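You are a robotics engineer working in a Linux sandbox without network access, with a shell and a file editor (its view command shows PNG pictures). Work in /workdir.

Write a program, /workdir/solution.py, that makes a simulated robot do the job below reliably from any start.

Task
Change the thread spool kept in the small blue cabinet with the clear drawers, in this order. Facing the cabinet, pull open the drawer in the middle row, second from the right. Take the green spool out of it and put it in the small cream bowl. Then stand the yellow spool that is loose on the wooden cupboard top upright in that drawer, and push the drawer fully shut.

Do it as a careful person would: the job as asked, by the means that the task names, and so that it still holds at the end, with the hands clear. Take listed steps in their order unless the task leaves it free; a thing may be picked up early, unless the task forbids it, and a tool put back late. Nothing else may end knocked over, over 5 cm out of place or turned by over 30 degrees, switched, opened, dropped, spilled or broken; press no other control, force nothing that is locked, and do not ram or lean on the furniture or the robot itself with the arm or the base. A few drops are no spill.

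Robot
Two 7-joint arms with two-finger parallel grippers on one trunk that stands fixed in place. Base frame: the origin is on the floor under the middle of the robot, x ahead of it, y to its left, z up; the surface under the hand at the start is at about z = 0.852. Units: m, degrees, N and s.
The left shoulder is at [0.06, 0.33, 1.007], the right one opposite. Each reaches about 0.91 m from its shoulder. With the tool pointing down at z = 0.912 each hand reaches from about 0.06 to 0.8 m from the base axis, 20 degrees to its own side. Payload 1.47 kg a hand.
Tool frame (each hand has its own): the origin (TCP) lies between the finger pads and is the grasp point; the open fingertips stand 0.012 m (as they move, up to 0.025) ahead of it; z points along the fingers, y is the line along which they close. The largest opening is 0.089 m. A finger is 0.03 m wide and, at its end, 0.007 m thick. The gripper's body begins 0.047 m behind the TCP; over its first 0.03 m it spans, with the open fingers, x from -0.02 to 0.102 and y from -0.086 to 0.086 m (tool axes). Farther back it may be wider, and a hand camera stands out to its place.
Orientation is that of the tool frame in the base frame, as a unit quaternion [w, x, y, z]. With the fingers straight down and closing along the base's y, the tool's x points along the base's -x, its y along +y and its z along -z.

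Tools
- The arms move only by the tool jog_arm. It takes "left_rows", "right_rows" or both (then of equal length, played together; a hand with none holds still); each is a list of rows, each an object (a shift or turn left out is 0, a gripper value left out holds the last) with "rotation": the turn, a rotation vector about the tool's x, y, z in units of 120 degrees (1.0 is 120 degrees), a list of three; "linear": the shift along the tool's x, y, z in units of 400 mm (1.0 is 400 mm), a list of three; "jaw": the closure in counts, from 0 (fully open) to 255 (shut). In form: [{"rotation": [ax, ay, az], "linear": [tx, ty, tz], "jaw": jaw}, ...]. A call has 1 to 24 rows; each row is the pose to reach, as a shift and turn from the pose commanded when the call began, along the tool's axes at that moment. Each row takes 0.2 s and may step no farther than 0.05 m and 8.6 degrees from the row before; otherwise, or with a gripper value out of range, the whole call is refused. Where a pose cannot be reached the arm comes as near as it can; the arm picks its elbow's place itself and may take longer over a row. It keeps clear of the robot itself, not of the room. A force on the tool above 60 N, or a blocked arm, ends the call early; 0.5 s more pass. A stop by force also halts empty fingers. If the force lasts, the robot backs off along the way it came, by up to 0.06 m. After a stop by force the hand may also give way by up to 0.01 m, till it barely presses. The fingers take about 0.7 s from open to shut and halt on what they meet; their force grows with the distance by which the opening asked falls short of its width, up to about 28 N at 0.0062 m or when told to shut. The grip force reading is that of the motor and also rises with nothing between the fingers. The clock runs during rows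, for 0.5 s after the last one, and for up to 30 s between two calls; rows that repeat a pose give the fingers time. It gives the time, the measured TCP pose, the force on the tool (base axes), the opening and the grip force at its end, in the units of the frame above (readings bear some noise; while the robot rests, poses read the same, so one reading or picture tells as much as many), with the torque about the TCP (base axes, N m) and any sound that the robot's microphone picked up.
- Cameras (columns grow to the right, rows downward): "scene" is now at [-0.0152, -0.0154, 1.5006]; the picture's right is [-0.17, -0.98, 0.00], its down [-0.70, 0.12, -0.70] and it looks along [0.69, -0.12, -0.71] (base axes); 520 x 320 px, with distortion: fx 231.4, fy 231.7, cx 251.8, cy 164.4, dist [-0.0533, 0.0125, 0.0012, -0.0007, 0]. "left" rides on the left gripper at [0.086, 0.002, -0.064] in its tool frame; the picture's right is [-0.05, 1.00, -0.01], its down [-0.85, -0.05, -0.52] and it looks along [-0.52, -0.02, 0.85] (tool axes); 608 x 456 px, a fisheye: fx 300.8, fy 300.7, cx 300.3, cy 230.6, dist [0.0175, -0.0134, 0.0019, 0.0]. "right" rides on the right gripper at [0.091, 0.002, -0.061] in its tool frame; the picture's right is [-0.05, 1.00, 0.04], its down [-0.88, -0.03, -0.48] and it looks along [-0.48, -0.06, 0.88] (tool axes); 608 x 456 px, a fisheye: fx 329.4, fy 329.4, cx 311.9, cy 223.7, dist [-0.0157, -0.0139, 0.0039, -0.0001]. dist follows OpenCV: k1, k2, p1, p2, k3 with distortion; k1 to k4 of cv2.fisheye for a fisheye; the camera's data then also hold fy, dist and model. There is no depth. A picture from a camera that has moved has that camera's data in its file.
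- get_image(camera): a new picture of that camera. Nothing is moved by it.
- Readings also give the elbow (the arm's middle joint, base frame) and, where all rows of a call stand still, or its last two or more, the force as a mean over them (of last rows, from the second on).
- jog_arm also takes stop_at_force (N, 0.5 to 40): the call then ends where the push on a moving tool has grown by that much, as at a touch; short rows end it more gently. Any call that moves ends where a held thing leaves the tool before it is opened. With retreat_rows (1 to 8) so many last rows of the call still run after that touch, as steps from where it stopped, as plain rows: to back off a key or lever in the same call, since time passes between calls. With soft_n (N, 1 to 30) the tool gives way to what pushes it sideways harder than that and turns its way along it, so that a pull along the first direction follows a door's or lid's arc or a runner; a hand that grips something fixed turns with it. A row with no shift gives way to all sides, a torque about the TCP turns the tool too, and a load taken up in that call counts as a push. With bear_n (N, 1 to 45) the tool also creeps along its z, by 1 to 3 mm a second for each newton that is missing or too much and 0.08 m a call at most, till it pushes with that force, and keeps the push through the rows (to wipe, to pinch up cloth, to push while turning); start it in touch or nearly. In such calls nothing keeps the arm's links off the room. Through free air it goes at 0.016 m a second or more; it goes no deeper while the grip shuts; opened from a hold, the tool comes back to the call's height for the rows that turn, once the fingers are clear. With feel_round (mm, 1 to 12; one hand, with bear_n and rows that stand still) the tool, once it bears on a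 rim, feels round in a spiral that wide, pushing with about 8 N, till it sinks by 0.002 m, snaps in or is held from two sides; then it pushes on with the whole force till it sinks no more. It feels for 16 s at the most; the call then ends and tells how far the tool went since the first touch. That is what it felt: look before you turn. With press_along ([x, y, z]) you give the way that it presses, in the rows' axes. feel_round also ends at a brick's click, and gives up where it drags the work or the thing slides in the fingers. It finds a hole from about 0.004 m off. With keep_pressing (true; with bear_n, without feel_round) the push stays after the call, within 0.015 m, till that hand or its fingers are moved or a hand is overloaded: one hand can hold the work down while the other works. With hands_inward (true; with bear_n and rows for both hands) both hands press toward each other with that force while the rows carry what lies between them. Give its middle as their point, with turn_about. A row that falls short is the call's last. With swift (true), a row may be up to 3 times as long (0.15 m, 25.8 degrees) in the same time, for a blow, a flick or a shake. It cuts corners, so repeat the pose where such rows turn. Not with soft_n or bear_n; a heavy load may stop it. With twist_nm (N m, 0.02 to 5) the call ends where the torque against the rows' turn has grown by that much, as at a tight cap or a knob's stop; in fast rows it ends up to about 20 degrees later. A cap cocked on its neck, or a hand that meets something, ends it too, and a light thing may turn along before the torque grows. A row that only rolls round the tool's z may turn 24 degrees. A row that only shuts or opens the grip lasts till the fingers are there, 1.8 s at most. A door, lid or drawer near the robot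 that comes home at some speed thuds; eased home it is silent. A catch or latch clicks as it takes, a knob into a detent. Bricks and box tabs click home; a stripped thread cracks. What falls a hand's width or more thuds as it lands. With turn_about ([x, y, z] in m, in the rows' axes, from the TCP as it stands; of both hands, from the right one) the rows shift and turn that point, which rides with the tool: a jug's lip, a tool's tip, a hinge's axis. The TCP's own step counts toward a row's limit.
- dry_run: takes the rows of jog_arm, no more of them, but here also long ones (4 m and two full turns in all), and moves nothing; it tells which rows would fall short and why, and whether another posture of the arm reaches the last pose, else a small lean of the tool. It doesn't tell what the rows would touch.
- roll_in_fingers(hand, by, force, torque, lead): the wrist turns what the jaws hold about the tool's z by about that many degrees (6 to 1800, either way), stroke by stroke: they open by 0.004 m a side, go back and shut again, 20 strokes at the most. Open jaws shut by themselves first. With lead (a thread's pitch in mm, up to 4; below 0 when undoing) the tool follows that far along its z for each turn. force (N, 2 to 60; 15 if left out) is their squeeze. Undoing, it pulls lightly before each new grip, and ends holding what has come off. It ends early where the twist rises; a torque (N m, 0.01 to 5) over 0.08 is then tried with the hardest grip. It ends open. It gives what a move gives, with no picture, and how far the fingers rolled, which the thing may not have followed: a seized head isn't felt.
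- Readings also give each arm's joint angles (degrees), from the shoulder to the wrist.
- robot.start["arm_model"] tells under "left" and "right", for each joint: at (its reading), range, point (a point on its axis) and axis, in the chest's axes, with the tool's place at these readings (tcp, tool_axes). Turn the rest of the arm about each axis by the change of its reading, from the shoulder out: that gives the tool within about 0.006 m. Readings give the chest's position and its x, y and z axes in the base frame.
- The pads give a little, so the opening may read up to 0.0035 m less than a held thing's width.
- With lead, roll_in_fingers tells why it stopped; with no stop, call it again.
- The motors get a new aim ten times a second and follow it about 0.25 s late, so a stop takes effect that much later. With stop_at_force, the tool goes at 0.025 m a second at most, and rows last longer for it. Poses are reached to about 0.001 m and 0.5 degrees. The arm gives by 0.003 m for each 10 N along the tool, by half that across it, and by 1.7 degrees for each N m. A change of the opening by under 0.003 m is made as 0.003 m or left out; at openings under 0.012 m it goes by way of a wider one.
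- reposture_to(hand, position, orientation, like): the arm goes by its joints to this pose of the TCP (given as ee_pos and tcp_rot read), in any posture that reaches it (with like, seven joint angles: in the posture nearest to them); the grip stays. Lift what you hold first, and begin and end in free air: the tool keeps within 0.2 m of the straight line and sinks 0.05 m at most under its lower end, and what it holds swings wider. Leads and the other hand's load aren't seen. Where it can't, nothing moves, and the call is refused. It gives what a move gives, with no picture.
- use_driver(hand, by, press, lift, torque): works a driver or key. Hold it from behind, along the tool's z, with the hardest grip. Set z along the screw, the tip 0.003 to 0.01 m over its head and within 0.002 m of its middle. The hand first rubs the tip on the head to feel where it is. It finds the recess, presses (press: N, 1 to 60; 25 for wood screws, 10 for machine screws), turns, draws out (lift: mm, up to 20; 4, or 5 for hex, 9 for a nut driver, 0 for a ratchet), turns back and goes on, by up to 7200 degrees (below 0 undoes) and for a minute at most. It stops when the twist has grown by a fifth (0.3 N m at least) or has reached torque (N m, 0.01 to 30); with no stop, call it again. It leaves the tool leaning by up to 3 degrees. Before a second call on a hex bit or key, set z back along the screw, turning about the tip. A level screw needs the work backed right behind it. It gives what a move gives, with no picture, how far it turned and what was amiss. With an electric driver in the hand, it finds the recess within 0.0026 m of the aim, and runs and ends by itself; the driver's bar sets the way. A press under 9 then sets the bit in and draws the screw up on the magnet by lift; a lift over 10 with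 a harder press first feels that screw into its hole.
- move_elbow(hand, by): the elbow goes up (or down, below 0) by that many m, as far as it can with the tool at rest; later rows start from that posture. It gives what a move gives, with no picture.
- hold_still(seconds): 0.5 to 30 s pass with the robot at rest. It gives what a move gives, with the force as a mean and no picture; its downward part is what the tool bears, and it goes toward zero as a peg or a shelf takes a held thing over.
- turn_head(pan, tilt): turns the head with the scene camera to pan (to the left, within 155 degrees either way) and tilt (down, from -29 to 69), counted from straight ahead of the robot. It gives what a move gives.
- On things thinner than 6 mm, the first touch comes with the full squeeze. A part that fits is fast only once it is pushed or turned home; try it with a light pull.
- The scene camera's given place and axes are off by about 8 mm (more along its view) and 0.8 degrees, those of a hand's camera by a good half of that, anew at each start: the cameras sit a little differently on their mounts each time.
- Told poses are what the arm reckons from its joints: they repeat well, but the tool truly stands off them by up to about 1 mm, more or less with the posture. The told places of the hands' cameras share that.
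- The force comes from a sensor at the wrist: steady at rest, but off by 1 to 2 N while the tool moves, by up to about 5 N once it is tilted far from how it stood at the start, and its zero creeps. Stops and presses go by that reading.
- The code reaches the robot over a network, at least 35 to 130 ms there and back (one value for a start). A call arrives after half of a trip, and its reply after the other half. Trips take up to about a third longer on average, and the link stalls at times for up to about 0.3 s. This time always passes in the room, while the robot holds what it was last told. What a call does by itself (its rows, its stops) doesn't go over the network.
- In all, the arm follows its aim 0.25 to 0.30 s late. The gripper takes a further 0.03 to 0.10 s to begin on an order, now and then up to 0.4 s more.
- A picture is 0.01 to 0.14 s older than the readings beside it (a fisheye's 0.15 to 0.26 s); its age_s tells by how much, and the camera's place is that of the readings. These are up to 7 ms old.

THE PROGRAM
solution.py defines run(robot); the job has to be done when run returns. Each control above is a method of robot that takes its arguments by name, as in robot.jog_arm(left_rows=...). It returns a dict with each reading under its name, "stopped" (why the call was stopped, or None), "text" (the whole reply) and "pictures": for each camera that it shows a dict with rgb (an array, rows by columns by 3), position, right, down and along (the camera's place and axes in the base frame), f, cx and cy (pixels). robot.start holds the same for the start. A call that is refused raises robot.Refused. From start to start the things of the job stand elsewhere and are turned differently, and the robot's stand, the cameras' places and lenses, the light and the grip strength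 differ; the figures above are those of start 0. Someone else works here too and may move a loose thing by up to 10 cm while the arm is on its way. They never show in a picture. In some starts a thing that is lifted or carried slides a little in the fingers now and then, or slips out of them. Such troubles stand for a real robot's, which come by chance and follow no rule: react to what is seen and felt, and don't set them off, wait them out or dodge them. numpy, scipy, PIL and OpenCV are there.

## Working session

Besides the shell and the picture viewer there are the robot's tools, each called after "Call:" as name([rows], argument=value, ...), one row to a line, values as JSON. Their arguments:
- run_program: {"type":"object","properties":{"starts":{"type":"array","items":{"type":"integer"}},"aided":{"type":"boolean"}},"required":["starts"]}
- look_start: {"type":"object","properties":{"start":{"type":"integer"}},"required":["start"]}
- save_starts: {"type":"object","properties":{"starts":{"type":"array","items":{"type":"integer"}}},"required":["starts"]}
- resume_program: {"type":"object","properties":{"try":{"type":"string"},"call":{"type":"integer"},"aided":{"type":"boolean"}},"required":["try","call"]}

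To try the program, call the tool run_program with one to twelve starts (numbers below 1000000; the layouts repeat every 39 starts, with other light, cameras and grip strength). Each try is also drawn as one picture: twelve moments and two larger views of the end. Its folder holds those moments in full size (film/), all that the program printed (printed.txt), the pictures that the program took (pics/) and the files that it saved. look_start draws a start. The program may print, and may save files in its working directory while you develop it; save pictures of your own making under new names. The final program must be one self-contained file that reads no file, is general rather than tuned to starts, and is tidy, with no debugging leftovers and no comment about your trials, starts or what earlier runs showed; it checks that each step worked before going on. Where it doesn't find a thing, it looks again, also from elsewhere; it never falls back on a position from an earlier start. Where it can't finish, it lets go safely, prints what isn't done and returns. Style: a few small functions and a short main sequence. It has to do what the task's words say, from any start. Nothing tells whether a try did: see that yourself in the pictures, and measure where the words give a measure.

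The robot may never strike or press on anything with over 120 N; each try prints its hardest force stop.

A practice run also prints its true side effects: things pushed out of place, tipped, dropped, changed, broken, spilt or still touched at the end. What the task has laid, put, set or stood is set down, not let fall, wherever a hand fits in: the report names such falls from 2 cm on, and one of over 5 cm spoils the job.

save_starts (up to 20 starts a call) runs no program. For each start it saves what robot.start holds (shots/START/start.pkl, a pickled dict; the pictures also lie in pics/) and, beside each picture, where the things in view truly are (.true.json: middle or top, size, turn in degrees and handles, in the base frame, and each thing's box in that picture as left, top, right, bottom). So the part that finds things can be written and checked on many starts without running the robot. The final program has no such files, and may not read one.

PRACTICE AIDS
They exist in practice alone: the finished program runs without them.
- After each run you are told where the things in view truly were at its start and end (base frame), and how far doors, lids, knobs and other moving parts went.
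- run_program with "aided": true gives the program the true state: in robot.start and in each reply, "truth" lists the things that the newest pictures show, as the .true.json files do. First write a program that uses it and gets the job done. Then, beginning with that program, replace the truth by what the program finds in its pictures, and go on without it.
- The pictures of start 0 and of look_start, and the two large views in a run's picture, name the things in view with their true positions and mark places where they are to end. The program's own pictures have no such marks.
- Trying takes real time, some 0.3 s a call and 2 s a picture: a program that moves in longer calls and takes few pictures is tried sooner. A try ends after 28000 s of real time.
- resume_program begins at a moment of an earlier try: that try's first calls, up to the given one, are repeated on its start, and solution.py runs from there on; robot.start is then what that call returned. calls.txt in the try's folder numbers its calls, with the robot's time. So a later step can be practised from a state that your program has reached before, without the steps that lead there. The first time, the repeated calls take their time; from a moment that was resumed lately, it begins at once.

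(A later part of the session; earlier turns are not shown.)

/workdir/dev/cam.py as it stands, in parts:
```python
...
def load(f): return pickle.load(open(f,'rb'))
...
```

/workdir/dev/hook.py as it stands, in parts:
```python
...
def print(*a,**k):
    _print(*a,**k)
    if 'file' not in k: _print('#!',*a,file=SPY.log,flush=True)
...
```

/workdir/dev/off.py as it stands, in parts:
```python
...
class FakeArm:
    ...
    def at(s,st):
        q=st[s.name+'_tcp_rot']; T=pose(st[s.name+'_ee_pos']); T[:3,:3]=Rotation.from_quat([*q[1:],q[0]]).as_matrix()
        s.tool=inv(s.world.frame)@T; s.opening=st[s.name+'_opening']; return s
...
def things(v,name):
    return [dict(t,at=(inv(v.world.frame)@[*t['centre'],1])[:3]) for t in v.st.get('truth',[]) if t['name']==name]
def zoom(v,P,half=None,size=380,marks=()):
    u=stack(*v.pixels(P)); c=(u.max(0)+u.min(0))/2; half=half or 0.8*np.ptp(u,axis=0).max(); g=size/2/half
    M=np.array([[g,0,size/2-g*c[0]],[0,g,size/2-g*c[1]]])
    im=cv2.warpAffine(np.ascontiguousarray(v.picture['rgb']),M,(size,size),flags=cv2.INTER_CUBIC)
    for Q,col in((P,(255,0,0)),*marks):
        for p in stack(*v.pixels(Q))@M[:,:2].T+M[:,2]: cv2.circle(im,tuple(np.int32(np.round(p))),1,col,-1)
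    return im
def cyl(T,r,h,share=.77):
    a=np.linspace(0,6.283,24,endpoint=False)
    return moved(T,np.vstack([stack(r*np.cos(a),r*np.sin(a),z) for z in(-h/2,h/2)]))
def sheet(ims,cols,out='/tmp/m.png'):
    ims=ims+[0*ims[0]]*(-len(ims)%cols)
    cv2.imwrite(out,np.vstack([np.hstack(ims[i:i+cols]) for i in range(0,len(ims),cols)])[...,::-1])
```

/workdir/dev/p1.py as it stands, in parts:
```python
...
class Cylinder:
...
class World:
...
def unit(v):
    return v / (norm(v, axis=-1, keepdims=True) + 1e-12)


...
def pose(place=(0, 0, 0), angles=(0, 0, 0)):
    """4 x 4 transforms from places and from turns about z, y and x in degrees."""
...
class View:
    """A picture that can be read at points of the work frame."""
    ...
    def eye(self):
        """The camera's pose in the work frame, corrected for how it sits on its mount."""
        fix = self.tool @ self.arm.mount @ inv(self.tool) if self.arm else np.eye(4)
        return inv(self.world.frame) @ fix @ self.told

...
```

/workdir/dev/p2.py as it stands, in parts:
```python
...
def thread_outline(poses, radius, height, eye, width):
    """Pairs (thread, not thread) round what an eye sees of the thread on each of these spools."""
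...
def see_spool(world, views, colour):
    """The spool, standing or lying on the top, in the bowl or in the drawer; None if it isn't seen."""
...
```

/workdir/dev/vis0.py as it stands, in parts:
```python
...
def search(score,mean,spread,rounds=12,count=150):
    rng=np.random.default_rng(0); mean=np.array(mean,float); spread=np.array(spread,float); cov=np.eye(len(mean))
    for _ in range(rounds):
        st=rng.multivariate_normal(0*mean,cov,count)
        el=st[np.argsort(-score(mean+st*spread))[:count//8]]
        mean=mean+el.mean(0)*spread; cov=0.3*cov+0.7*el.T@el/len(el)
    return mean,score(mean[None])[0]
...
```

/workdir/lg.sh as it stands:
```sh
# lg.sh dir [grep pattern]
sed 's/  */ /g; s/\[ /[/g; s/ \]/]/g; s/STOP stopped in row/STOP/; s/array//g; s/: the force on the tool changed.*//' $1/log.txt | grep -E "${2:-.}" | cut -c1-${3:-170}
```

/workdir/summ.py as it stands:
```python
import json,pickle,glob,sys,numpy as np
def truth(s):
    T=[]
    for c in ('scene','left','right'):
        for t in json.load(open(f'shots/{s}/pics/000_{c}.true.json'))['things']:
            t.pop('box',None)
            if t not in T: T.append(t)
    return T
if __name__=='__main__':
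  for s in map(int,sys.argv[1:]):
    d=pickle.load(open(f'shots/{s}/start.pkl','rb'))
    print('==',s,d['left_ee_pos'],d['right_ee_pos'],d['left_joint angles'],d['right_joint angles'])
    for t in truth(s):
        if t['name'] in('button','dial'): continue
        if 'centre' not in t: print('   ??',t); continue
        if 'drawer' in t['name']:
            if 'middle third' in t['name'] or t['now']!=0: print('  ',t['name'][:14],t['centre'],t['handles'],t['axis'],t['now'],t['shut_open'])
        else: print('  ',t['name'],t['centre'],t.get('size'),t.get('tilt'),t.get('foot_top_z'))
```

View /workdir/start0/pics/000_scene.png

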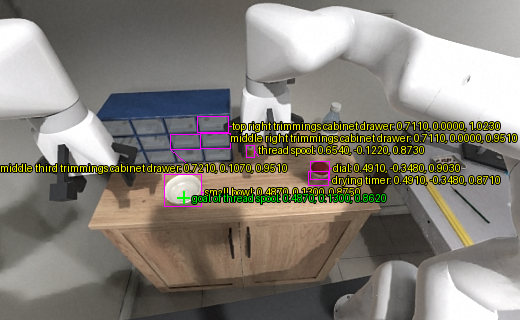

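```bash
cd /workdir && ls runs/009_start2 runs/009_start2/film; cat dev/vis0.py | head -60; cat dev/mont.py; nproc; python3 - <<'E'
import json
T=json.load(open('shots/0/pics/000_scene.true.json'))
for t in (T if isinstance(T,list) else T['things']):
    if 'drawer' in t['name'] and 'middle third' not in t['name']: continue
    print(t)
E
```

```text
runs/009_start2:
calls.txt
film
film.png
log.txt
pics
printed.txt
snap00_left.pkl
snap01_right.pkl
snap02_scene.pkl
snap03_right.pkl
snap04_right.pkl
snap05_right.pkl
snap06_left.pkl
snap07_left.pkl
snap08_left.pkl
snap09_left.pkl
snap10_left.pkl
snap11_left.pkl
snap12_left.pkl
snap13_left.pkl
snap14_left.pkl
snap15_left.pkl
snap16_left.pkl
snap17_left.pkl
snap18_left.pkl
snap19_left.pkl
snap20_left.pkl
snap21_left.pkl
snap22_left.pkl
solution.py
start.pkl

runs/009_start2/film:
00_0s.png
01_11s.png
02_24s.png
03_43s.png
04_63s.png
05_74s.png
06_92s.png
07_104s.png
08_124s.png
09_147s.png
10_164s.png
11_184s.png
from cam import *
from scipy.ndimage import map_coordinates
def sample(img,pic,P):
    u=project(pic,P)
    return map_coordinates(img,[u[...,1],u[...,0]],order=1,cval=np.nan)
def search(score,mean,spread,rounds=12,count=150):
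    rng=np.random.default_rng(0); mean=np.array(mean,float); spread=np.array(spread,float); cov=np.eye(len(mean))
    for _ in range(rounds):
        st=rng.multivariate_normal(0*mean,cov,count)
        el=st[np.argsort(-score(mean+st*spread))[:count//8]]
        mean=mean+el.mean(0)*spread; cov=0.3*cov+0.7*el.T@el/len(el)
    return mean,score(mean[None])[0]
def tipz(w): return np.sqrt(0.055**2-(w/2-0.009)**2)-0.030
FP=dict(xo=0.015,yo=0.007,xt=0.0145,zt=0.0,z3=-0.001,x4=-0.014,y3=0.0,y4=0.0)
def finger_edges(w,d,F=FP):
    t=tipz(w); y=w/2
    E=[((F['xo'],y+F['yo'],t-0.002),(F['xo'],y+F['yo'],t-0.012),(0,1,0)),
       ((F['xt'],y+0.003,t+F['zt']),(F['xt'],y+0.006,t+F['zt']),(0.7,0,0.7)),
       ((-0.011,y+F['y3'],t+F['z3']),(0.011,y+F['y3'],t+F['z3']),(0,-1,0.5)),
       ((F['x4'],y+F['y4'],t-0.004),(F['x4'],y+F['y4'],t-0.03),(0,-1,0))]
    P=np.concatenate([np.linspace(a,b,8)[:,None]+np.outer([-d,d],n) for a,b,n in E])
    return np.concatenate([P,P*[1,-1,1]])
def calib(views,F=FP):
    # views: list of (pic,p,R,w); returns offset in tool axes
    off=np.zeros(3)
    for d,sp in((0.005,0.007),(0.002,0.003),(0.0006,0.001)):
        def score(x):
            s=0
            for pic,p,R,w in views:
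                g=cv2.GaussianBlur(pic['rgb'].max(2).astype(np.float32),(0,0),d*800)
                v=sample(g,pic,p+(finger_edges(w,d,F)-x[:,None,None])@R.T)
                s=s+np.nan_to_num(np.arcsinh((v[...,1]-v[...,0])/10)).mean(1)
            return s/len(views)
        off,sc=search(score,off,[sp]*3)
    return off,sc
import sys; sys.path.insert(0,'/workdir')
from summ import truth
def true_cab(s):
    T=truth(s%39); d=[t for t in T if t['name']=='middle third trimmings cabinet drawer'][0]
    return cab_from(T)
COLS={'left':-2,'second':-1,'third':0,'right':1}; ROWS={'bottom':-1,'middle':0,'top':1}
def cab_from(T):
    from scipy.optimize import least_squares
    D=[t for t in T if t['name'].endswith('cabinet drawer')]
    z=[t['foot_top_z'][0] for t in T if t['name'] in('small bowl','drying timer')]
    def res(x):
        R=Rot.from_euler('z',x[3]).as_matrix(); r=[]
        for t in D:
            w=t['name'].split(); b=COLS[w[1]]*0.1078; zz=ROWS[w[0]]*0.0713
            r+=list(x[:3]+R@(x[4]*np.array([0.009,b,0.1153+zz])+[t['now'],0,0])-t['handles'][0])
            r+=list(x[:3]+R@(x[4]*np.array([0.009-0.0877,b,0.0992+zz])+[t['now'],0,0])-t['centre'])
            r+=list((R[:2,0]-t['axis'][:2])*0.1)+[x[4]*0.132-t['shut_open'][1]]
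        return r+[x[2]-v for v in z]
    d=D[0]
    return least_squares(res,[*d['centre'],np.arctan2(d['axis'][1],d['axis'][0])%(2*np.pi),1]).x
import sys,pickle,numpy as np
from PIL import Image
# mont.py out cols scale files...
out,cols,sc=sys.argv[1],int(sys.argv[2]),float(sys.argv[3]); ims=[]
for f in sys.argv[4:]:
    im=Image.fromarray(pickle.load(open(f,'rb'))['pic']['rgb']) if f.endswith('pkl') else Image.open(f).convert('RGB')
    ims.append(im.resize((int(im.width*sc),int(im.height*sc)),Image.LANCZOS))
w=max(i.width for i in ims);h=max(i.height for i in ims)
W=Image.new('RGB',(w*cols,h*((len(ims)+cols-1)//cols)))
for k,i in enumerate(ims): W.paste(i,(w*(k%cols),h*(k//cols)))
W.save(out)
2
{'name': 'middle third trimmings cabinet drawer', 'centre': [0.721, 0.107, 0.951], 'handles': [[0.633, 0.116, 0.968]], 'moves': 'slides', 'axis': [-1.0, 0.09, 0.0], 'now': 0.0, 'shut_open': [0.0, 0.132], 'box': [170, 134, 200, 149]}
{'name': 'thread spool', 'centre': [0.719, 0.099, 0.957], 'size': [0.029, 0.029, 0.042], 'yaw': -40.0, 'tilt': 0, 'foot_top_z': [0.936, 0.978]}
{'name': 'small bowl', 'centre': [0.487, 0.13, 0.875], 'size': [0.122, 0.119, 0.046], 'yaw': 108.0, 'tilt': 0, 'foot_top_z': [0.852, 0.898], 'box': [164, 174, 201, 206]}
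{'name': 'thread spool', 'centre': [0.654, -0.122, 0.873], 'size': [0.029, 0.029, 0.042], 'yaw': -176.0, 'tilt': 0, 'foot_top_z': [0.852, 0.894], 'box': [246, 145, 254, 157]}
{'name': 'button', 'centre': [0.657, -0.011, 1.009], 'size': [0.022, 0.022, 0.004], 'yaw': -65.0, 'tilt': 0, 'foot_top_z': [1.007, 1.011]}
{'name': 'dial', 'centre': [0.491, -0.348, 0.903], 'moves': 'turns', 'axis': [0.0, 0.0, -1.0], 'pivot': [0.491, -0.348, 0.894], 'now': 0.0, 'shut_open': [0.0, 355.0], 'box': [310, 161, 329, 179]}
{'name': 'drying timer', 'centre': [0.491, -0.348, 0.871], 'size': [0.066, 0.066, 0.037], 'yaw': -95.0, 'tilt': 0, 'foot_top_z': [0.852, 0.889], 'box': [308, 171, 328, 185]}
{'name': 'button', 'centre': [0.704, 0.029, 1.009], 'size': [0.022, 0.022, 0.004], 'yaw': 6.0, 'tilt': 0, 'foot_top_z': [1.007, 1.011]}
{'name': 'button', 'centre': [0.672, 0.09, 1.009], 'size': [0.022, 0.022, 0.004], 'yaw': 92.0, 'tilt': 180, 'foot_top_z': [1.007, 1.011]}
{'name': 'button', 'centre': [0.681, 0.233, 1.009], 'size': [0.022, 0.022, 0.004], 'yaw': -95.0, 'tilt': 0, 'foot_top_z': [1.007, 1.011]}
{'name': 'button', 'centre': [0.729, 0.007, 1.009], 'size': [0.022, 0.022, 0.004], 'yaw': 95.0, 'tilt': 180, 'foot_top_z': [1.007, 1.011]}
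{'name': 'button', 'centre': [0.704, -0.014, 0.938], 'size': [0.022, 0.022, 0.004], 'yaw': -173.0, 'tilt': 180, 'foot_top_z': [0.936, 0.94]}
{'name': 'button', 'centre': [0.704, 0.027, 0.938], 'size': [0.022, 0.022, 0.004], 'yaw': -77.0, 'tilt': 0, 'foot_top_z': [0.936, 0.94]}
{'name': 'button', 'centre': [0.692, 0.34, 1.009], 'size': [0.022, 0.022, 0.004], 'yaw': -95.0, 'tilt': 0, 'foot_top_z': [1.007, 1.011]}
```

```bash
cd /workdir && sh lg.sh runs/009_start2 . 150 | sed -n 1,140p
```

```text
1 1.8 rep l [298.8 218.9 1260.3] [176 19] F [0.7 -0.1 -0.4] op 88.9 dq 2 
3 SNAP 0 left
4 4.6 rep r [298.8 -218.9 1260.5] [-176 19] F [-0.4 -0.1 -0.3] op 88.9 dq 2 
6 SNAP 1 right
7 SNAP 2 scene
# cab None 1.009 err [-11.4 1.3 -4.4]
8 10.1 rep r [93.3 389.1 328.6] [0 -5] F [0.3 0.3 -0.3] op 88.9 dq 0 
10 SNAP 3 right
11 12.9 rep r [162.7 35.2 347.] [30 15] F [0.2 -0.1 -0.5] op 88.9 dq 20 
13 SNAP 4 right
14 15.4 rep r [41. 5.8 277.2] [0 15] F [0.3 0.3 0.] op 88.9 dq 1 
16 SNAP 5 right
# cab 1.14 1.012 err [0.6 0.3 -0.4]
17 19.7 rep r [103.4 183.2 395.7] [4 16] F [0.1 0.2 -0.2] op 88.9 dq 1 
18 21.2 rep r [232.2 323.7 410.4] [10 19] F [0.1 0.2 -0.1] op 88.9 dq 2 
19 24.2 rep l [211.2 -12.4 384.1] [98 -15] F [-0.2 0.4 -0.3] op 88.9 dq 0 
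20 27.1 rep l [172.1 98.1 336.9] [-159 -9] F [0. 0. 0.] op 88.9 dq 2 
21 29.9 rep l [166.4 212. 270.8] [-60 25] F [0.4 0.2 -0.1] op 88.9 dq 4 
23 SNAP 6 left
24 34.1 rep l [106.8 148.4 316.2] [-161 -3] F [0.3 0.2 0.1] op 88.9 dq 2 
25 37.0 rep l [75.7 60.9 354.5] [99 -6] F [0.1 -0.4 -1.1] op 88.9 dq 1 
26 39.9 rep l [80. -34.8 387.] [0 -5] F [0.1 0. 0.] op 88.9 dq 5 
28 SNAP 7 left
29 43.0 rep l [51. 5.1 282.4] [0 15] F [-0.4 0.2 -0.3] op 88.9 dq 7 
31 SNAP 8 left
# cab 0.92 1.011 err [0.9 0.1 -0.5]
# see bowl 10 q 276 [112.1 51. 24.7 61.2 49.5] True err [-0.2 0. -1.3 0.7 -2.5] 0
# others [-42.2 546.5 42. 255.] [-101.7 594.9 42. 255.] [102.8 236.9 42. 80.]
# see yellow 10 q [61 39] [63.9 -74.2 23.2 13.4 46.4] True err [-0. -0.9 -1.9 -1.1 -3.6] 0
32 48.3 rep l [52.1 5.1 259.1] [0 15] F [-0.6 0.2 -0.1] op 88.9 dq 7 
34 SNAP 9 left
# drawer 25.0 [26.3]
# way ('left', ([0, 35]), 'gap 12.0 mark -4.5')
35 50.5 jog l j38 [52.2 5.3 258.4] [0 15] F [-0.5 0.3 -0.1] op 76.0 q[24 -3 7 101 -6 68 -153] 
36 52.0 rep l [88.9 0.4 199.8] [0 35] F [-1.5 0.7 -0.6] op 76.0 dq 0 
37 53.9 jog l 10 [88.4 -0.5 168.6] [0 35] F [-1.6 0.5 -0.7] op 76.0 q[32 -18 1 138 -30 30 -130] 
38 56.9 jog l 6 [52.8 -0.1 119.7] [0 35] F [-1.3 1. -0.6] op 76.0 q[29 -7 0 136 -37 22 -125] 
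39 58.1 jog l j107 [53. -0.5 120.3] [0 35] F [-1.5 0. -0.2] op 62.6 q[29 -7 0 136 -37 22 -125] 
40 62.8 jog l 13 [150. -0.8 119.2] [0 35] F [-1.3 -4.8 -0.8] op 62.6 q[32 -25 4 152 -36 26 -119] 
41 65.6 jog l 10 [160.2 -0.6 119.] [0 35] F [-1.8 -3.3 -0.4] op 62.6 q[33 -27 5 153 -35 27 -119] STOP 11 (left hand)
42 67.0 jog l j38 [160.2 -0.5 119.1] [0 35] F [-1.4 0.8 -0.7] op 75.2 q[33 -27 5 153 -35 27 -119] 
43 68.8 jog l [197.2 0.6 169.7] [0 35] F [-1.5 0.8 -0.8] op 75.2 q[40 -38 4 153 -28 39 -124] 
44 70.1 jog l [197.1 0. 199.5] [0 35] F [-1.6 0.6 -0.7] op 75.2 q[41 -39 4 148 -26 45 -126] 
45 71.5 rep l [162.5 56.3 191.] [0 15] F [-0.5 0.2 -0.2] op 75.2 dq 1 
47 SNAP 10 left
# see bowl 1 q 216 [111. 51. 24.3 61.2 48.7] True err [-1.3 0.1 -1.7 0.7 -3.3] 0
48 74.1 rep l [159.3 4.7 331.8] [0 15] F [-0.6 0.3 -0.2] op 75.2 dq 0 
50 SNAP 11 left
# see green 1 q [71 41] [31.6 13. 107.5 14.9 45.8] True err [-3.5 -0. -1.6 0.4 -4.2] 0
51 76.8 rep l [52.3 18.7 234.2] [0 15] F [-0.6 0.3 -0.1] op 75.2 dq 3 
53 SNAP 12 left
# see green 1 q [74 44] [31.9 12.6 107.6 15. 46.] True err [-3.2 -0.4 -1.4 0.5 -4.] 0
# way ('left', ([0, 20]), 'gap 4.7 mark -10.2')
54 79.6 jog l j144 [52.4 18.7 234.1] [0 15] F [-0.5 0.3 -0.2] op 38.5 q[36 -2 -3 104 -7 64 -150] 
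55 80.7 rep l [44.4 12.6 200.2] [0 20] F [-1. 0.7 -0.2] op 38.5 dq 3 
56 81.6 jog l 10 [45.3 12.9 193.3] [0 20] F [-0.9 0.5 -0.2] op 38.5 q[36 -4 -3 115 -11 51 -148] 
58 SNAP 13 left
# see green 1 q [86 50] [31.2 12.6 107.9 15. 46.7] True err [-3.9 -0.5 -1.1 0.5 -3.3] 0
59 85.8 jog l 5 [44.9 12.4 133.2] [0 20] F [-0.9 0.5 -0.4] op 38.5 q[35 -1 -3 121 -12 42 -146] 
60 86.8 jog l j255 [44.7 12.7 134.2] [0 20] F [-0.8 0.7 -0.4] op 28.8 q[35 -1 -3 121 -12 42 -146] load [3.4 0.1 1.4] tilt 1 
61 88.5 jog l [45.5 12.9 193.4] [0 20] F [-0.9 0.5 -0.6] op 28.8 q[35 -4 -3 115 -11 51 -148] load [2.8 0. 1.2] tilt 1 
62 89.3 jog l [44.4 12.4 199.9] [0 20] F [-0.7 0.6 -0.7] op 28.8 q[35 -4 -3 114 -11 52 -148] load [2.9 0.4 1.7] tilt 1 
# way ('left', ([88, 20]), 'gap 3.7 mark -5.7')
63 92.1 rep l [112.3 84.1 200.4] [88 19] F [-0.8 0.3 -0.4] op 28.8 dq 3 load [0.9 3.9 1.3] tilt 1 
64 96.1 jog l 10 [112.5 84.3 115.4] [88 20] F [-0.9 0.4 -0.2] op 28.8 q[43 15 4 96 -16 80 -46] load [0.8 3.8 1.3] tilt 1 
66 SNAP 14 left
# see bowl 1 q 172 [112. 48.5 24.3 61.6 48.7] True err [-0.3 -2.4 -1.7 1.1 -3.3] 0
67 99.8 jog l 6 [112.7 74.1 82.] [88 20] F [-1.2 3.1 -2.3] op 28.8 q[42 15 4 102 -17 74 -45] load [0.7 4.9 0.7] tilt 3 STOP 3 (left hand)
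69 102.0 jog l [111.9 81.7 116.1] [89 20] F [-0.5 0.3 -0.4] op 28.8 q[42 15 4 97 -16 80 -45] load [0.3 7.4 0.5] tilt 8 
70 104.0 jog l [111.8 84.2 200.1] [88 20] F [-0.9 0.4 -0.3] op 28.8 q[42 15 5 84 -16 93 -49] load [1. 7. 1.5] tilt 8 
#! Trying again: the green spool did not come to rest
71 106.4 rep l [192.5 53.9 215.6] [2 29] F [-0.9 0.7 -0.8] op 28.8 dq 0 load [6.6 0.2 0.6] tilt 3 
72 107.3 rep l [189.5 56. 179.1] [0 25] F [-1.2 0.6 -0.7] op 28.8 dq 0 load [6. 0.4 0.2] tilt 3 
74 SNAP 15 left
# see bowl 1 q 179 [111.6 50.3 24.4 60.8 48.8] True err [-0.7 -0.6 -1.7 0.3 -3.2] 0
# way ('left', ([88, 20]), 'gap 3.0 mark -5.9')
75 110.9 rep l [117.3 79.7 243.3] [90 17] F [-0.6 0.3 -0.7] op 28.8 dq 1 load [0.5 6.4 0.9] tilt 12 
76 111.8 rep l [112.4 83.2 200.5] [88 20] F [-0.6 0.3 -0.2] op 28.8 dq 2 load [0.6 6.9 1.1] tilt 8 
77 115.8 jog l 10 [113.6 83.4 115.3] [88 20] F [-0.8 0.3 -0.4] op 28.8 q[44 15 2 97 -16 80 -46] load [0.4 6.8 1.4] tilt 8 
79 SNAP 16 left
# see bowl 1 q 174 [112.3 48.4 24.1 61.7 48.1] True err [-0.1 -2.5 -2. 1.2 -3.9] 0
80 119.4 jog l 6 [112.5 68.5 74.1] [88 20] F [-0.6 0.3 -0.3] op 28.8 q[43 15 2 103 -16 73 -45] load [-0. 7.5 0.6] tilt 8 
81 122.9 jog l 3 [111.9 63.3 59.] [88 20] F [-0.7 0.3 0.1] op 28.8 q[43 16 2 105 -17 71 -45] load [0.3 6.7 0.6] tilt 8 STOP 15 (left hand)
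83 124.9 jog l j149 [111.9 63.3 59.] [88 20] F [-0.8 0.4 -0.2] op 37.4 q[43 16 2 105 -17 71 -45] 
84 126.8 jog l [113.4 83.8 116.] [88 20] F [-0.8 0.4 -0.4] op 37.4 q[44 15 3 97 -16 80 -45] 
85 129.0 jog l [112.7 84.3 199.8] [88 20] F [-0.8 0.3 -0.3] op 37.4 q[44 15 4 84 -16 93 -49] 
86 131.6 rep l [162.6 55.9 190.8] [0 15] F [-0.4 0.4 -0.3] op 37.4 dq 0 
88 SNAP 17 left
# see bowl 1 q 216 [110.9 50.4 24.2 61.2 48.5] True err [-0.4 -0.5 -1.8 0.7 -3.5] 0
89 133.7 rep l [161.7 55.1 199.3] [0 15] F [-0.4 0.3 -0.4] op 37.4 dq 0 
91 SNAP 18 left
# see green 1 q [69 42] [112.3 59.9 32.6 13.3 43.9] True err [-0. -0.1 -0.5 -1.2 -6.1] 0
92 136.4 rep l [114.6 -69.4 189.7] [0 15] F [-0.4 0.4 -0.2] op 37.4 dq 0 
94 SNAP 19 left
# see yellow 1 q [76 42] [61.1 -73.9 22. 14.7 44.1] True err [-2.9 -0.6 -3. 0.2 -5.9] 0
# way ('left', ([-60, 30]), 'gap 8.9 mark -7.9')
95 138.9 jog l j134 [114.3 -69. 189.2] [0 15] F [-0.5 0.7 -0.4] op 42.5 q[26 -19 0 129 -6 56 -158] 
96 141.5 rep l [107.9 -79.1 185.5] [99 -10] F [0.1 0.3 -0.1] op 42.5 dq 1 
97 144.0 rep l [96.1 -90.5 189.6] [-159 -5] F [0.2 0.5 -0.4] op 42.5 dq 1 
98 146.5 rep l [78.5 -105.1 200.2] [-60 30] F [0.5 0.7 -0.4] op 42.5 dq 1 
99 151.4 jog l 10 [79.9 -105. 93.] [-60 30] F [0.5 0.4 -0.3] op 42.5 q[8 -9 1 137 39 41 95] 
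101 SNAP 20 left
# see yellow 1 q [86 69] [62.8 -69.8 23.9 14.7 47.8] True err [-1.1 3.5 -1.2 0.2 -2.2] 0
102 155.7 jog l 5 [63.7 -78.4 41.1] [-60 30] F [0.5 0.4 -0.4] op 42.5 q[10 0 3 136 46 32 90] 
103 156.9 jog l j255 [64.4 -79. 41.2] [-60 30] F [0.5 0.5 -0.3] op 28.8 q[10 0 3 137 46 32 90] load [0.5 -1.1 2.9] tilt 0 
104 158.5 jog l [78.3 -105.2 93.5] [-60 30] F [0.7 0.4 -0.6] op 28.8 q[7 -9 1 137 39 42 94] load [0.6 -1.6 2.6] tilt 1 
105 160.9 jog l [79.5 -105.4 199.9] [-60 30] F [0.3 0.4 -0.9] op 28.8 q[5 -16 1 127 31 56 105] load [0.5 -1.1 3.2] tilt 0 
# way ('left', ([4, 30]), 'gap 10.8 mark -4.4')
106 164.1 rep l [86.7 -67.8 204.6] [153 -21] F [-0.2 0.5 -0.6] op 28.8 dq 0 load [0.4 0.2 3.7] tilt 51 
107 167.2 rep l [90.1 -2.3 242.7] [6 34] F [-1.2 0.8 -0.9] op 28.8 dq 1 load [2.6 0.5 3.] tilt 5 
108 168.2 rep l [85.3 0.4 200.1] [4 30] F [-1.3 0.7 -0.5] op 28.8 dq 1 load [1.7 1.2 3.] tilt 1 
109 169.4 jog l 10 [85.4 0.1 185.1] [4 30] F [-1.2 0.8 -0.6] op 28.8 q[36 -15 -1 131 -24 41 -132] load [1.5 1.4 3.] tilt 1 
111 SNAP 21 left
112 173.0 jog l 6 [85.4 0.2 141.5] [4 30] F [-1. 0.7 -0.8] op 28.8 q[35 -13 0 136 -28 34 -127] load [1.5 1.4 2.6] tilt 1 
113 176.4 jog l 3 [85.2 1. 125.9] [4 30] F [-1.1 0.5 0.2] op 28.8 q[34 -11 0 137 -30 32 -125] load [1.7 0.7 3.2] tilt 1 STOP 15 (left hand)
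115 178.5 jog l j128 [85.2 1.1 125.9] [4 30] F [-1.1 0.9 -0.4] op 44.3 q[34 -11 0 137 -30 32 -125] 
116 180.1 jog l [85.2 0.1 185.3] [4 29] F [-1.2 0.8 -0.6] op 44.3 q[36 -15 -1 131 -23 41 -132] 
117 181.1 jog l [85.5 -0.2 201.1] [4 30] F [-1.2 0.9 -0.6] op 44.3 q[36 -16 -1 129 -23 43 -133] 
118 182.5 rep l [100.2 6.2 233.] [0 15] F [-0.8 0. -1.1] op 44.3 dq 0 
120 SNAP 22 left
# see yellow 1 q [84 59] [81.2 1.3 107.7 13.1 46.1] True err [-0.4 0.1 -1.4 -1.4 -3.9] 0
# way None
#! Trying again: no arm has room to get there
# way None
#! Trying again: no arm has room to get there
# way None
#! Trying again: no arm has room to get there
#! FAILED
#! cpu 12 calls 120
```

```bash
cd /workdir && python3 dev/mont.py /tmp/m.png 4 0.6 runs/009_start2/snap{09,10,11,12,13,14,15,16,17,18,19,20}_left.pkl
```

```text
(no output)
```

View /tmp/m.png

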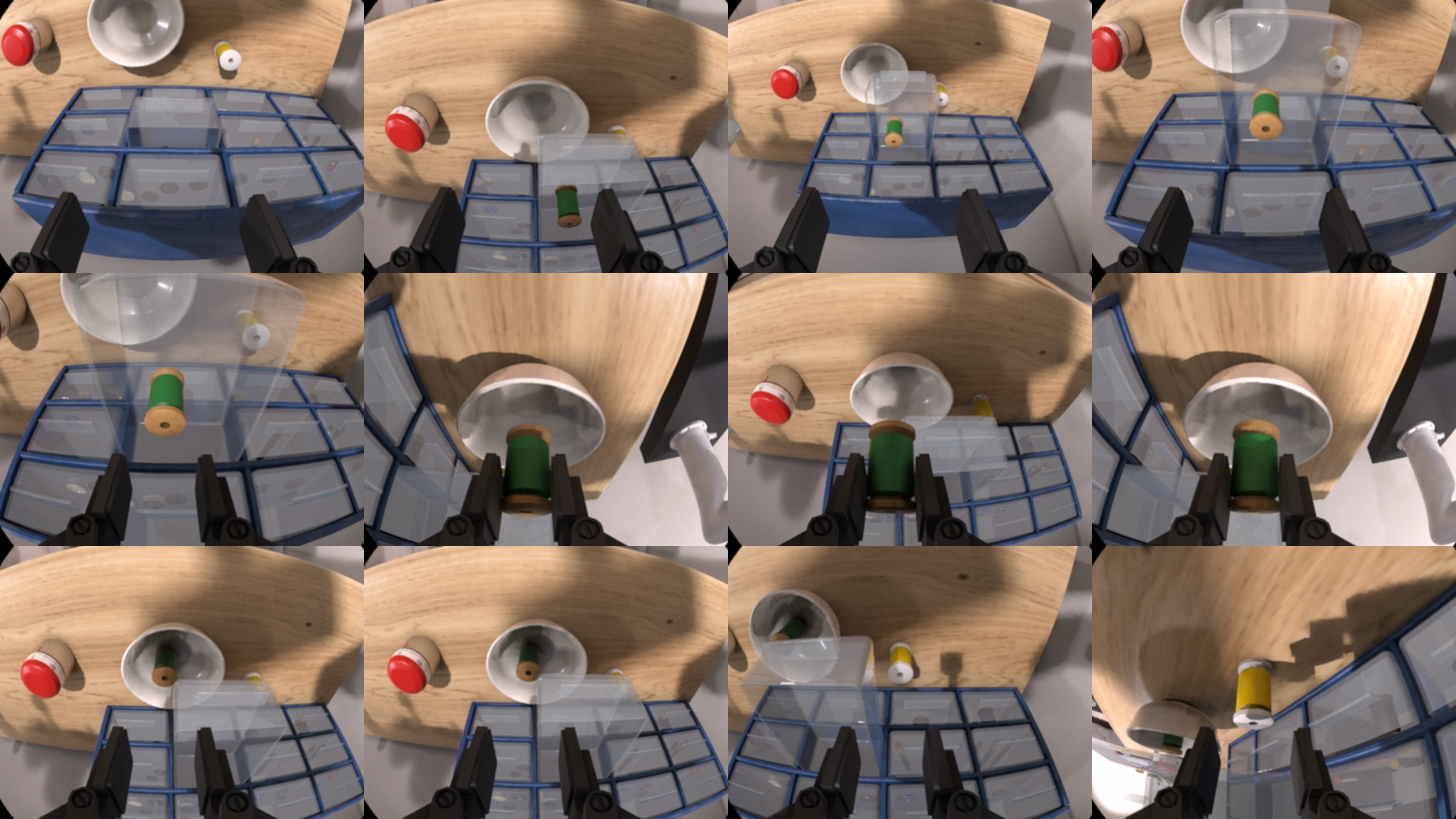

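```bash
cd /workdir && cat >> dev/off.py <<'E'
def snap_view(f):
    """view with the run's own estimates"""
    p=pickle.load(open(f,'rb'))
    if 'w' not in p or p['cam']=='scene': return None
    d=p['w']; w=World(d['frame'],d['scale'],d['drawn'],{n:Cylinder(**t) for n,t in d['things'].items()},[Cylinder(**t) for t in d['others']])
    a=FakeArm(w,p['cam']).at(p['st']); m=p['arms'][p['cam']]; a.mount,a.cast=m['mount'],m['cast']; a.load=m['load'] and Cylinder(**m['load'])
    v=View(p['pic'],w,a); v.st=p['st']; v.name=f[5:].replace('.pkl','').replace('start','s').replace('snap',''); return v
def spool_cases(pat='runs/0*'):
    """(view,colour) for each single-view spool fit logged"""
    out=[]
    for d in sorted(glob.glob(pat)):
        if not os.path.exists(d+'/log.txt'): continue
        last=None
        for l in open(d+'/log.txt'):
            m=re.search(r'SNAP (\d+) (\w+)',l)
            if m: last='%s/snap%02d_%s.pkl'%(d,int(m[1]),m[2])
            m=re.match(r'# see (green|yellow) 1 ',l)
            if m: out.append((last,m[1]))
    return out
E
cat > /tmp/c1.py <<'E'
exec(open('/workdir/dev/off.py').read())
C=[]
for f,c in spool_cases():
    v=snap_view(f)
    if not v: continue
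    r=see_spool(v.world,[v],c)
    if not r: continue
    T=things(v,'thread spool')
    if not T: continue
    t=min(T,key=lambda t:norm(t['at']-r.place))
    if norm(t['at']-r.place)>.015: print('far',v.name); continue
    d=t['at']-v.eye[:3,3]; u=unit(d*[1,1,0]); e=r.place-t['at']
    print(v.name,c[0],t['tilt'],'dist %d steep %d'%(norm(d)*1000,np.degrees(np.arccos(-unit(d)[2]))),'along %.1f lat %.1f'%(e@u*1000,np.cross(u,e)[2]*1000),'dr %.1f dh %.1f'%(1000*(r.radius-t['size'][0]/2),1000*(r.height-t['size'][2])),t['size'])
    C.append((f,c,t))
pickle.dump(C,open('/tmp/C.pkl','wb'))
E
python3 /tmp/c1.py
```

```text
008_s0/11_left g 0 dist 335 steep 38 along 3.8 lat -1.8 dr -0.2 dh -3.9 [0.029, 0.029, 0.042]
008_s0/12_left g 0 dist 201 steep 36 along 3.4 lat -1.2 dr 0.1 dh -2.3 [0.029, 0.029, 0.042]
008_s0/13_left g 0 dist 159 steep 42 along 4.6 lat -1.5 dr 0.5 dh -1.6 [0.029, 0.029, 0.042]
008_s0/16_left g 0 dist 209 steep 34 along -1.7 lat -1.5 dr -1.4 dh -3.3 [0.029, 0.029, 0.042]
008_s0/17_left y 0 dist 254 steep 37 along 3.4 lat -1.5 dr -0.6 dh -5.4 [0.029, 0.029, 0.042]
008_s0/18_right y 0 dist 171 steep 36 along 2.3 lat 0.3 dr -0.3 dh -3.3 [0.029, 0.029, 0.042]
008_s14/11_left g 0 dist 327 steep 38 along 4.3 lat -0.2 dr -0.1 dh -2.3 [0.027, 0.027, 0.046]
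008_s14/12_left g 0 dist 193 steep 35 along 2.4 lat -0.1 dr -0.5 dh -1.4 [0.027, 0.027, 0.046]
008_s14/13_left g 0 dist 154 steep 49 along 5.6 lat -0.1 dr 0.2 dh -0.5 [0.027, 0.027, 0.046]
008_s14/16_left g 0 dist 195 steep 35 along 0.8 lat 0.2 dr -1.6 dh -2.1 [0.027, 0.027, 0.046]
008_s14/17_left y 0 dist 196 steep 46 along 6.2 lat -0.5 dr -0.0 dh -1.9 [0.027, 0.027, 0.046]
008_s14/18_right y 0 dist 136 steep 43 along 6.0 lat -0.0 dr 0.5 dh -1.8 [0.027, 0.027, 0.046]
009_s16/11_left g 0 dist 338 steep 39 along 2.1 lat -0.3 dr -0.1 dh -2.6 [0.029, 0.029, 0.042]
009_s16/12_left g 0 dist 196 steep 35 along 2.1 lat -0.0 dr -0.0 dh -3.0 [0.029, 0.029, 0.042]
009_s16/13_left g 0 dist 169 steep 49 along 2.7 lat 0.3 dr 0.0 dh -0.9 [0.029, 0.029, 0.042]
009_s16/16_left g 0 dist 196 steep 35 along -0.5 lat 0.0 dr -1.6 dh -3.2 [0.029, 0.029, 0.042]
009_s16/17_right y 0 dist 394 steep 36 along -3.5 lat -7.2 dr -7.9 dh -4.8 [0.029, 0.029, 0.042]
009_s16/20_left y 0 dist 751 steep 62 along 8.0 lat 2.7 dr -1.5 dh -6.7 [0.029, 0.029, 0.042]
far 009_s16/23_left
009_s16/25_right y 0 dist 426 steep 55 along 2.8 lat -0.1 dr -0.4 dh -3.2 [0.029, 0.029, 0.042]
009_s16/26_right y 0 dist 397 steep 36 along -2.6 lat -7.1 dr -7.6 dh -6.6 [0.029, 0.029, 0.042]
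009_s16/29_left y 0 dist 751 steep 62 along 6.9 lat 2.8 dr -1.5 dh -6.0 [0.029, 0.029, 0.042]
far 009_s16/32_left
009_s16/34_right y 0 dist 426 steep 55 along 2.1 lat -0.1 dr -0.3 dh -3.4 [0.029, 0.029, 0.042]
009_s16/35_right y 0 dist 396 steep 37 along -4.2 lat -6.7 dr -7.5 dh -2.4 [0.029, 0.029, 0.042]
009_s16/38_left y 0 dist 752 steep 62 along 7.1 lat 2.6 dr -1.7 dh -6.0 [0.029, 0.029, 0.042]
009_s16/40_right y 0 dist 613 steep 66 along 0.7 lat 3.8 dr -4.8 dh -6.7 [0.029, 0.029, 0.042]
009_s16/41_right y 0 dist 393 steep 36 along -3.3 lat -8.0 dr -8.7 dh -5.1 [0.029, 0.029, 0.042]
009_s16/44_left y 0 dist 750 steep 62 along 7.7 lat 2.5 dr -1.7 dh -6.2 [0.029, 0.029, 0.042]
far 009_s16/47_left
009_s16/49_right y 0 dist 427 steep 55 along 2.5 lat 0.1 dr -0.3 dh -3.4 [0.029, 0.029, 0.042]
009_s16/50_right y 0 dist 397 steep 36 along -3.2 lat -7.0 dr -7.6 dh -5.7 [0.029, 0.029, 0.042]
009_s16/53_left y 0 dist 751 steep 62 along 7.0 lat 2.6 dr -1.6 dh -5.9 [0.029, 0.029, 0.042]
far 009_s16/56_left
009_s16/58_right y 0 dist 427 steep 55 along 2.4 lat 0.2 dr -0.3 dh -3.4 [0.029, 0.029, 0.042]
009_s16/59_right y 0 dist 396 steep 37 along -3.0 lat -6.7 dr -7.6 dh -6.3 [0.029, 0.029, 0.042]
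009_s2/11_left g 0 dist 334 steep 40 along 3.5 lat 0.3 dr 0.4 dh -4.2 [0.029, 0.029, 0.05]
009_s2/12_left g 0 dist 191 steep 34 along 3.2 lat 0.4 dr 0.5 dh -4.0 [0.029, 0.029, 0.05]
009_s2/13_left g 0 dist 150 steep 44 along 3.9 lat 0.7 dr 0.5 dh -3.3 [0.029, 0.029, 0.05]
009_s2/18_left g 0 dist 243 steep 35 along -0.0 lat 0.1 dr -1.2 dh -6.1 [0.029, 0.029, 0.05]
009_s2/19_left y 0 dist 242 steep 35 along 2.8 lat 0.7 dr 0.2 dh -5.9 [0.029, 0.029, 0.05]
009_s2/20_left y 0 dist 152 steep 60 along 3.6 lat -0.5 dr 0.2 dh -2.2 [0.029, 0.029, 0.05]
009_s2/22_left y 0 dist 190 steep 35 along 0.4 lat -0.1 dr -1.4 dh -3.9 [0.029, 0.029, 0.05]
009_s33/19_left g 0 dist 337 steep 39 along 2.4 lat -0.5 dr 0.1 dh -3.5 [0.027, 0.027, 0.043]
009_s33/20_left g 0 dist 197 steep 35 along 1.9 lat -0.3 dr -0.2 dh -2.9 [0.027, 0.027, 0.043]
009_s33/21_left g 0 dist 172 steep 62 along 4.4 lat -0.3 dr 0.1 dh -0.8 [0.027, 0.027, 0.043]
009_s33/24_left g 0 dist 198 steep 35 along 1.2 lat -0.8 dr -1.1 dh -3.9 [0.027, 0.027, 0.043]
009_s33/26_left g 0 dist 198 steep 35 along 0.7 lat -0.8 dr -1.6 dh -4.0 [0.027, 0.027, 0.043]
009_s33/27_left g 0 dist 167 steep 38 along 0.7 lat -0.5 dr -1.2 dh -2.9 [0.027, 0.027, 0.043]
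009_s33/30_left g 0 dist 198 steep 35 along -0.3 lat -0.8 dr -1.2 dh -4.2 [0.027, 0.027, 0.043]
009_s33/31_right y 0 dist 198 steep 36 along 0.6 lat 0.2 dr -1.5 dh -4.4 [0.027, 0.027, 0.043]
009_s33/33_right y 0 dist 197 steep 36 along -0.5 lat 0.2 dr -2.1 dh -4.2 [0.027, 0.027, 0.043]
009_s33/34_left y 0 dist 167 steep 32 along -0.2 lat -0.2 dr -1.6 dh -4.9 [0.027, 0.027, 0.043]
009_s33/35_left y 90 dist 267 steep 50 along 0.9 lat -0.7 dr -1.8 dh -6.0 [0.027, 0.027, 0.043]
009_s33/36_left y 90 dist 248 steep 45 along -1.1 lat 0.2 dr -1.0 dh -3.8 [0.027, 0.027, 0.043]
009_s33/37_right y 90 dist 158 steep 37 along -2.0 lat 0.4 dr -0.8 dh -2.1 [0.027, 0.027, 0.043]
009_s33/39_right y 90 dist 249 steep 36 along -2.0 lat 0.8 dr -1.1 dh -4.6 [0.027, 0.027, 0.043]
009_s33/40_right y 90 dist 169 steep 32 along -3.2 lat 0.2 dr -1.0 dh -2.1 [0.027, 0.027, 0.043]
009_s33/42_right y 90 dist 249 steep 36 along -1.8 lat 0.5 dr -1.1 dh -3.1 [0.027, 0.027, 0.043]
009_s33/43_right y 90 dist 187 steep 0 along 0.7 lat 0.7 dr -0.9 dh -4.7 [0.027, 0.027, 0.043]
009_s33/44_right y 90 dist 249 steep 36 along -1.9 lat 0.3 dr -1.3 dh -3.0 [0.027, 0.027, 0.043]
009_s33/45_right y 90 dist 187 steep 0 along 0.3 lat -0.4 dr -0.9 dh -4.4 [0.027, 0.027, 0.043]
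009_s35/11_left g 0 dist 339 steep 41 along 3.4 lat -2.1 dr 0.4 dh -3.4 [0.029, 0.029, 0.047]
009_s35/12_left g 0 dist 188 steep 35 along 2.9 lat -1.8 dr 0.4 dh -2.6 [0.029, 0.029, 0.047]
009_s35/14_left g 0 dist 339 steep 41 along 4.2 lat -1.6 dr 0.8 dh -2.8 [0.029, 0.029, 0.047]
009_s35/15_left g 0 dist 188 steep 44 along 4.5 lat -1.3 dr 0.4 dh -1.6 [0.029, 0.029, 0.047]
009_s35/16_right g 0 dist 175 steep 60 along 5.5 lat 0.3 dr 0.3 dh -1.2 [0.029, 0.029, 0.047]
009_s35/19_right g 0 dist 198 steep 36 along -0.8 lat -0.5 dr -1.5 dh -2.7 [0.029, 0.029, 0.047]
009_s35/20_right y 0 dist 200 steep 37 along 1.9 lat 0.1 dr -0.7 dh -3.3 [0.029, 0.029, 0.047]
009_s35/21_right y 0 dist 157 steep 45 along 3.2 lat 0.3 dr -0.1 dh -2.3 [0.029, 0.029, 0.047]
009_s35/23_left y 0 dist 196 steep 35 along 2.2 lat -1.0 dr -0.7 dh -3.5 [0.029, 0.029, 0.047]
```

```bash
cd /workdir && cat > /tmp/c2.py <<'E'
exec(open('/workdir/dev/off.py').read())
C=pickle.load(open('/tmp/C.pkl','rb'))
want=['008_s0/12','008_s14/12','008_s14/18','009_s2/12','009_s2/19','009_s2/20','009_s33/21','009_s33/26','009_s33/31','009_s33/43','009_s35/16','009_s35/20']
ims=[]
for f,c,t in C:
    v=snap_view(f)
    if not any(v.name.startswith(x) for x in want): continue
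    r,h=t['size'][0]/2,t['size'][2]
    T=pose(t['at'])
    if t['tilt']: T=see_spool(v.world,[v],c).pose; T[:3,3]=t['at']
    o=thread_outline(T[None],np.array([r]),np.array([h]),v.eye[:3,3],0)[0]
    ims.append(zoom(v,cyl(T,r,h),size=360,marks=[(o,(0,255,255))]))
sheet(ims,4)
E
python3 /tmp/c2.py
```

```text
(no output)
```

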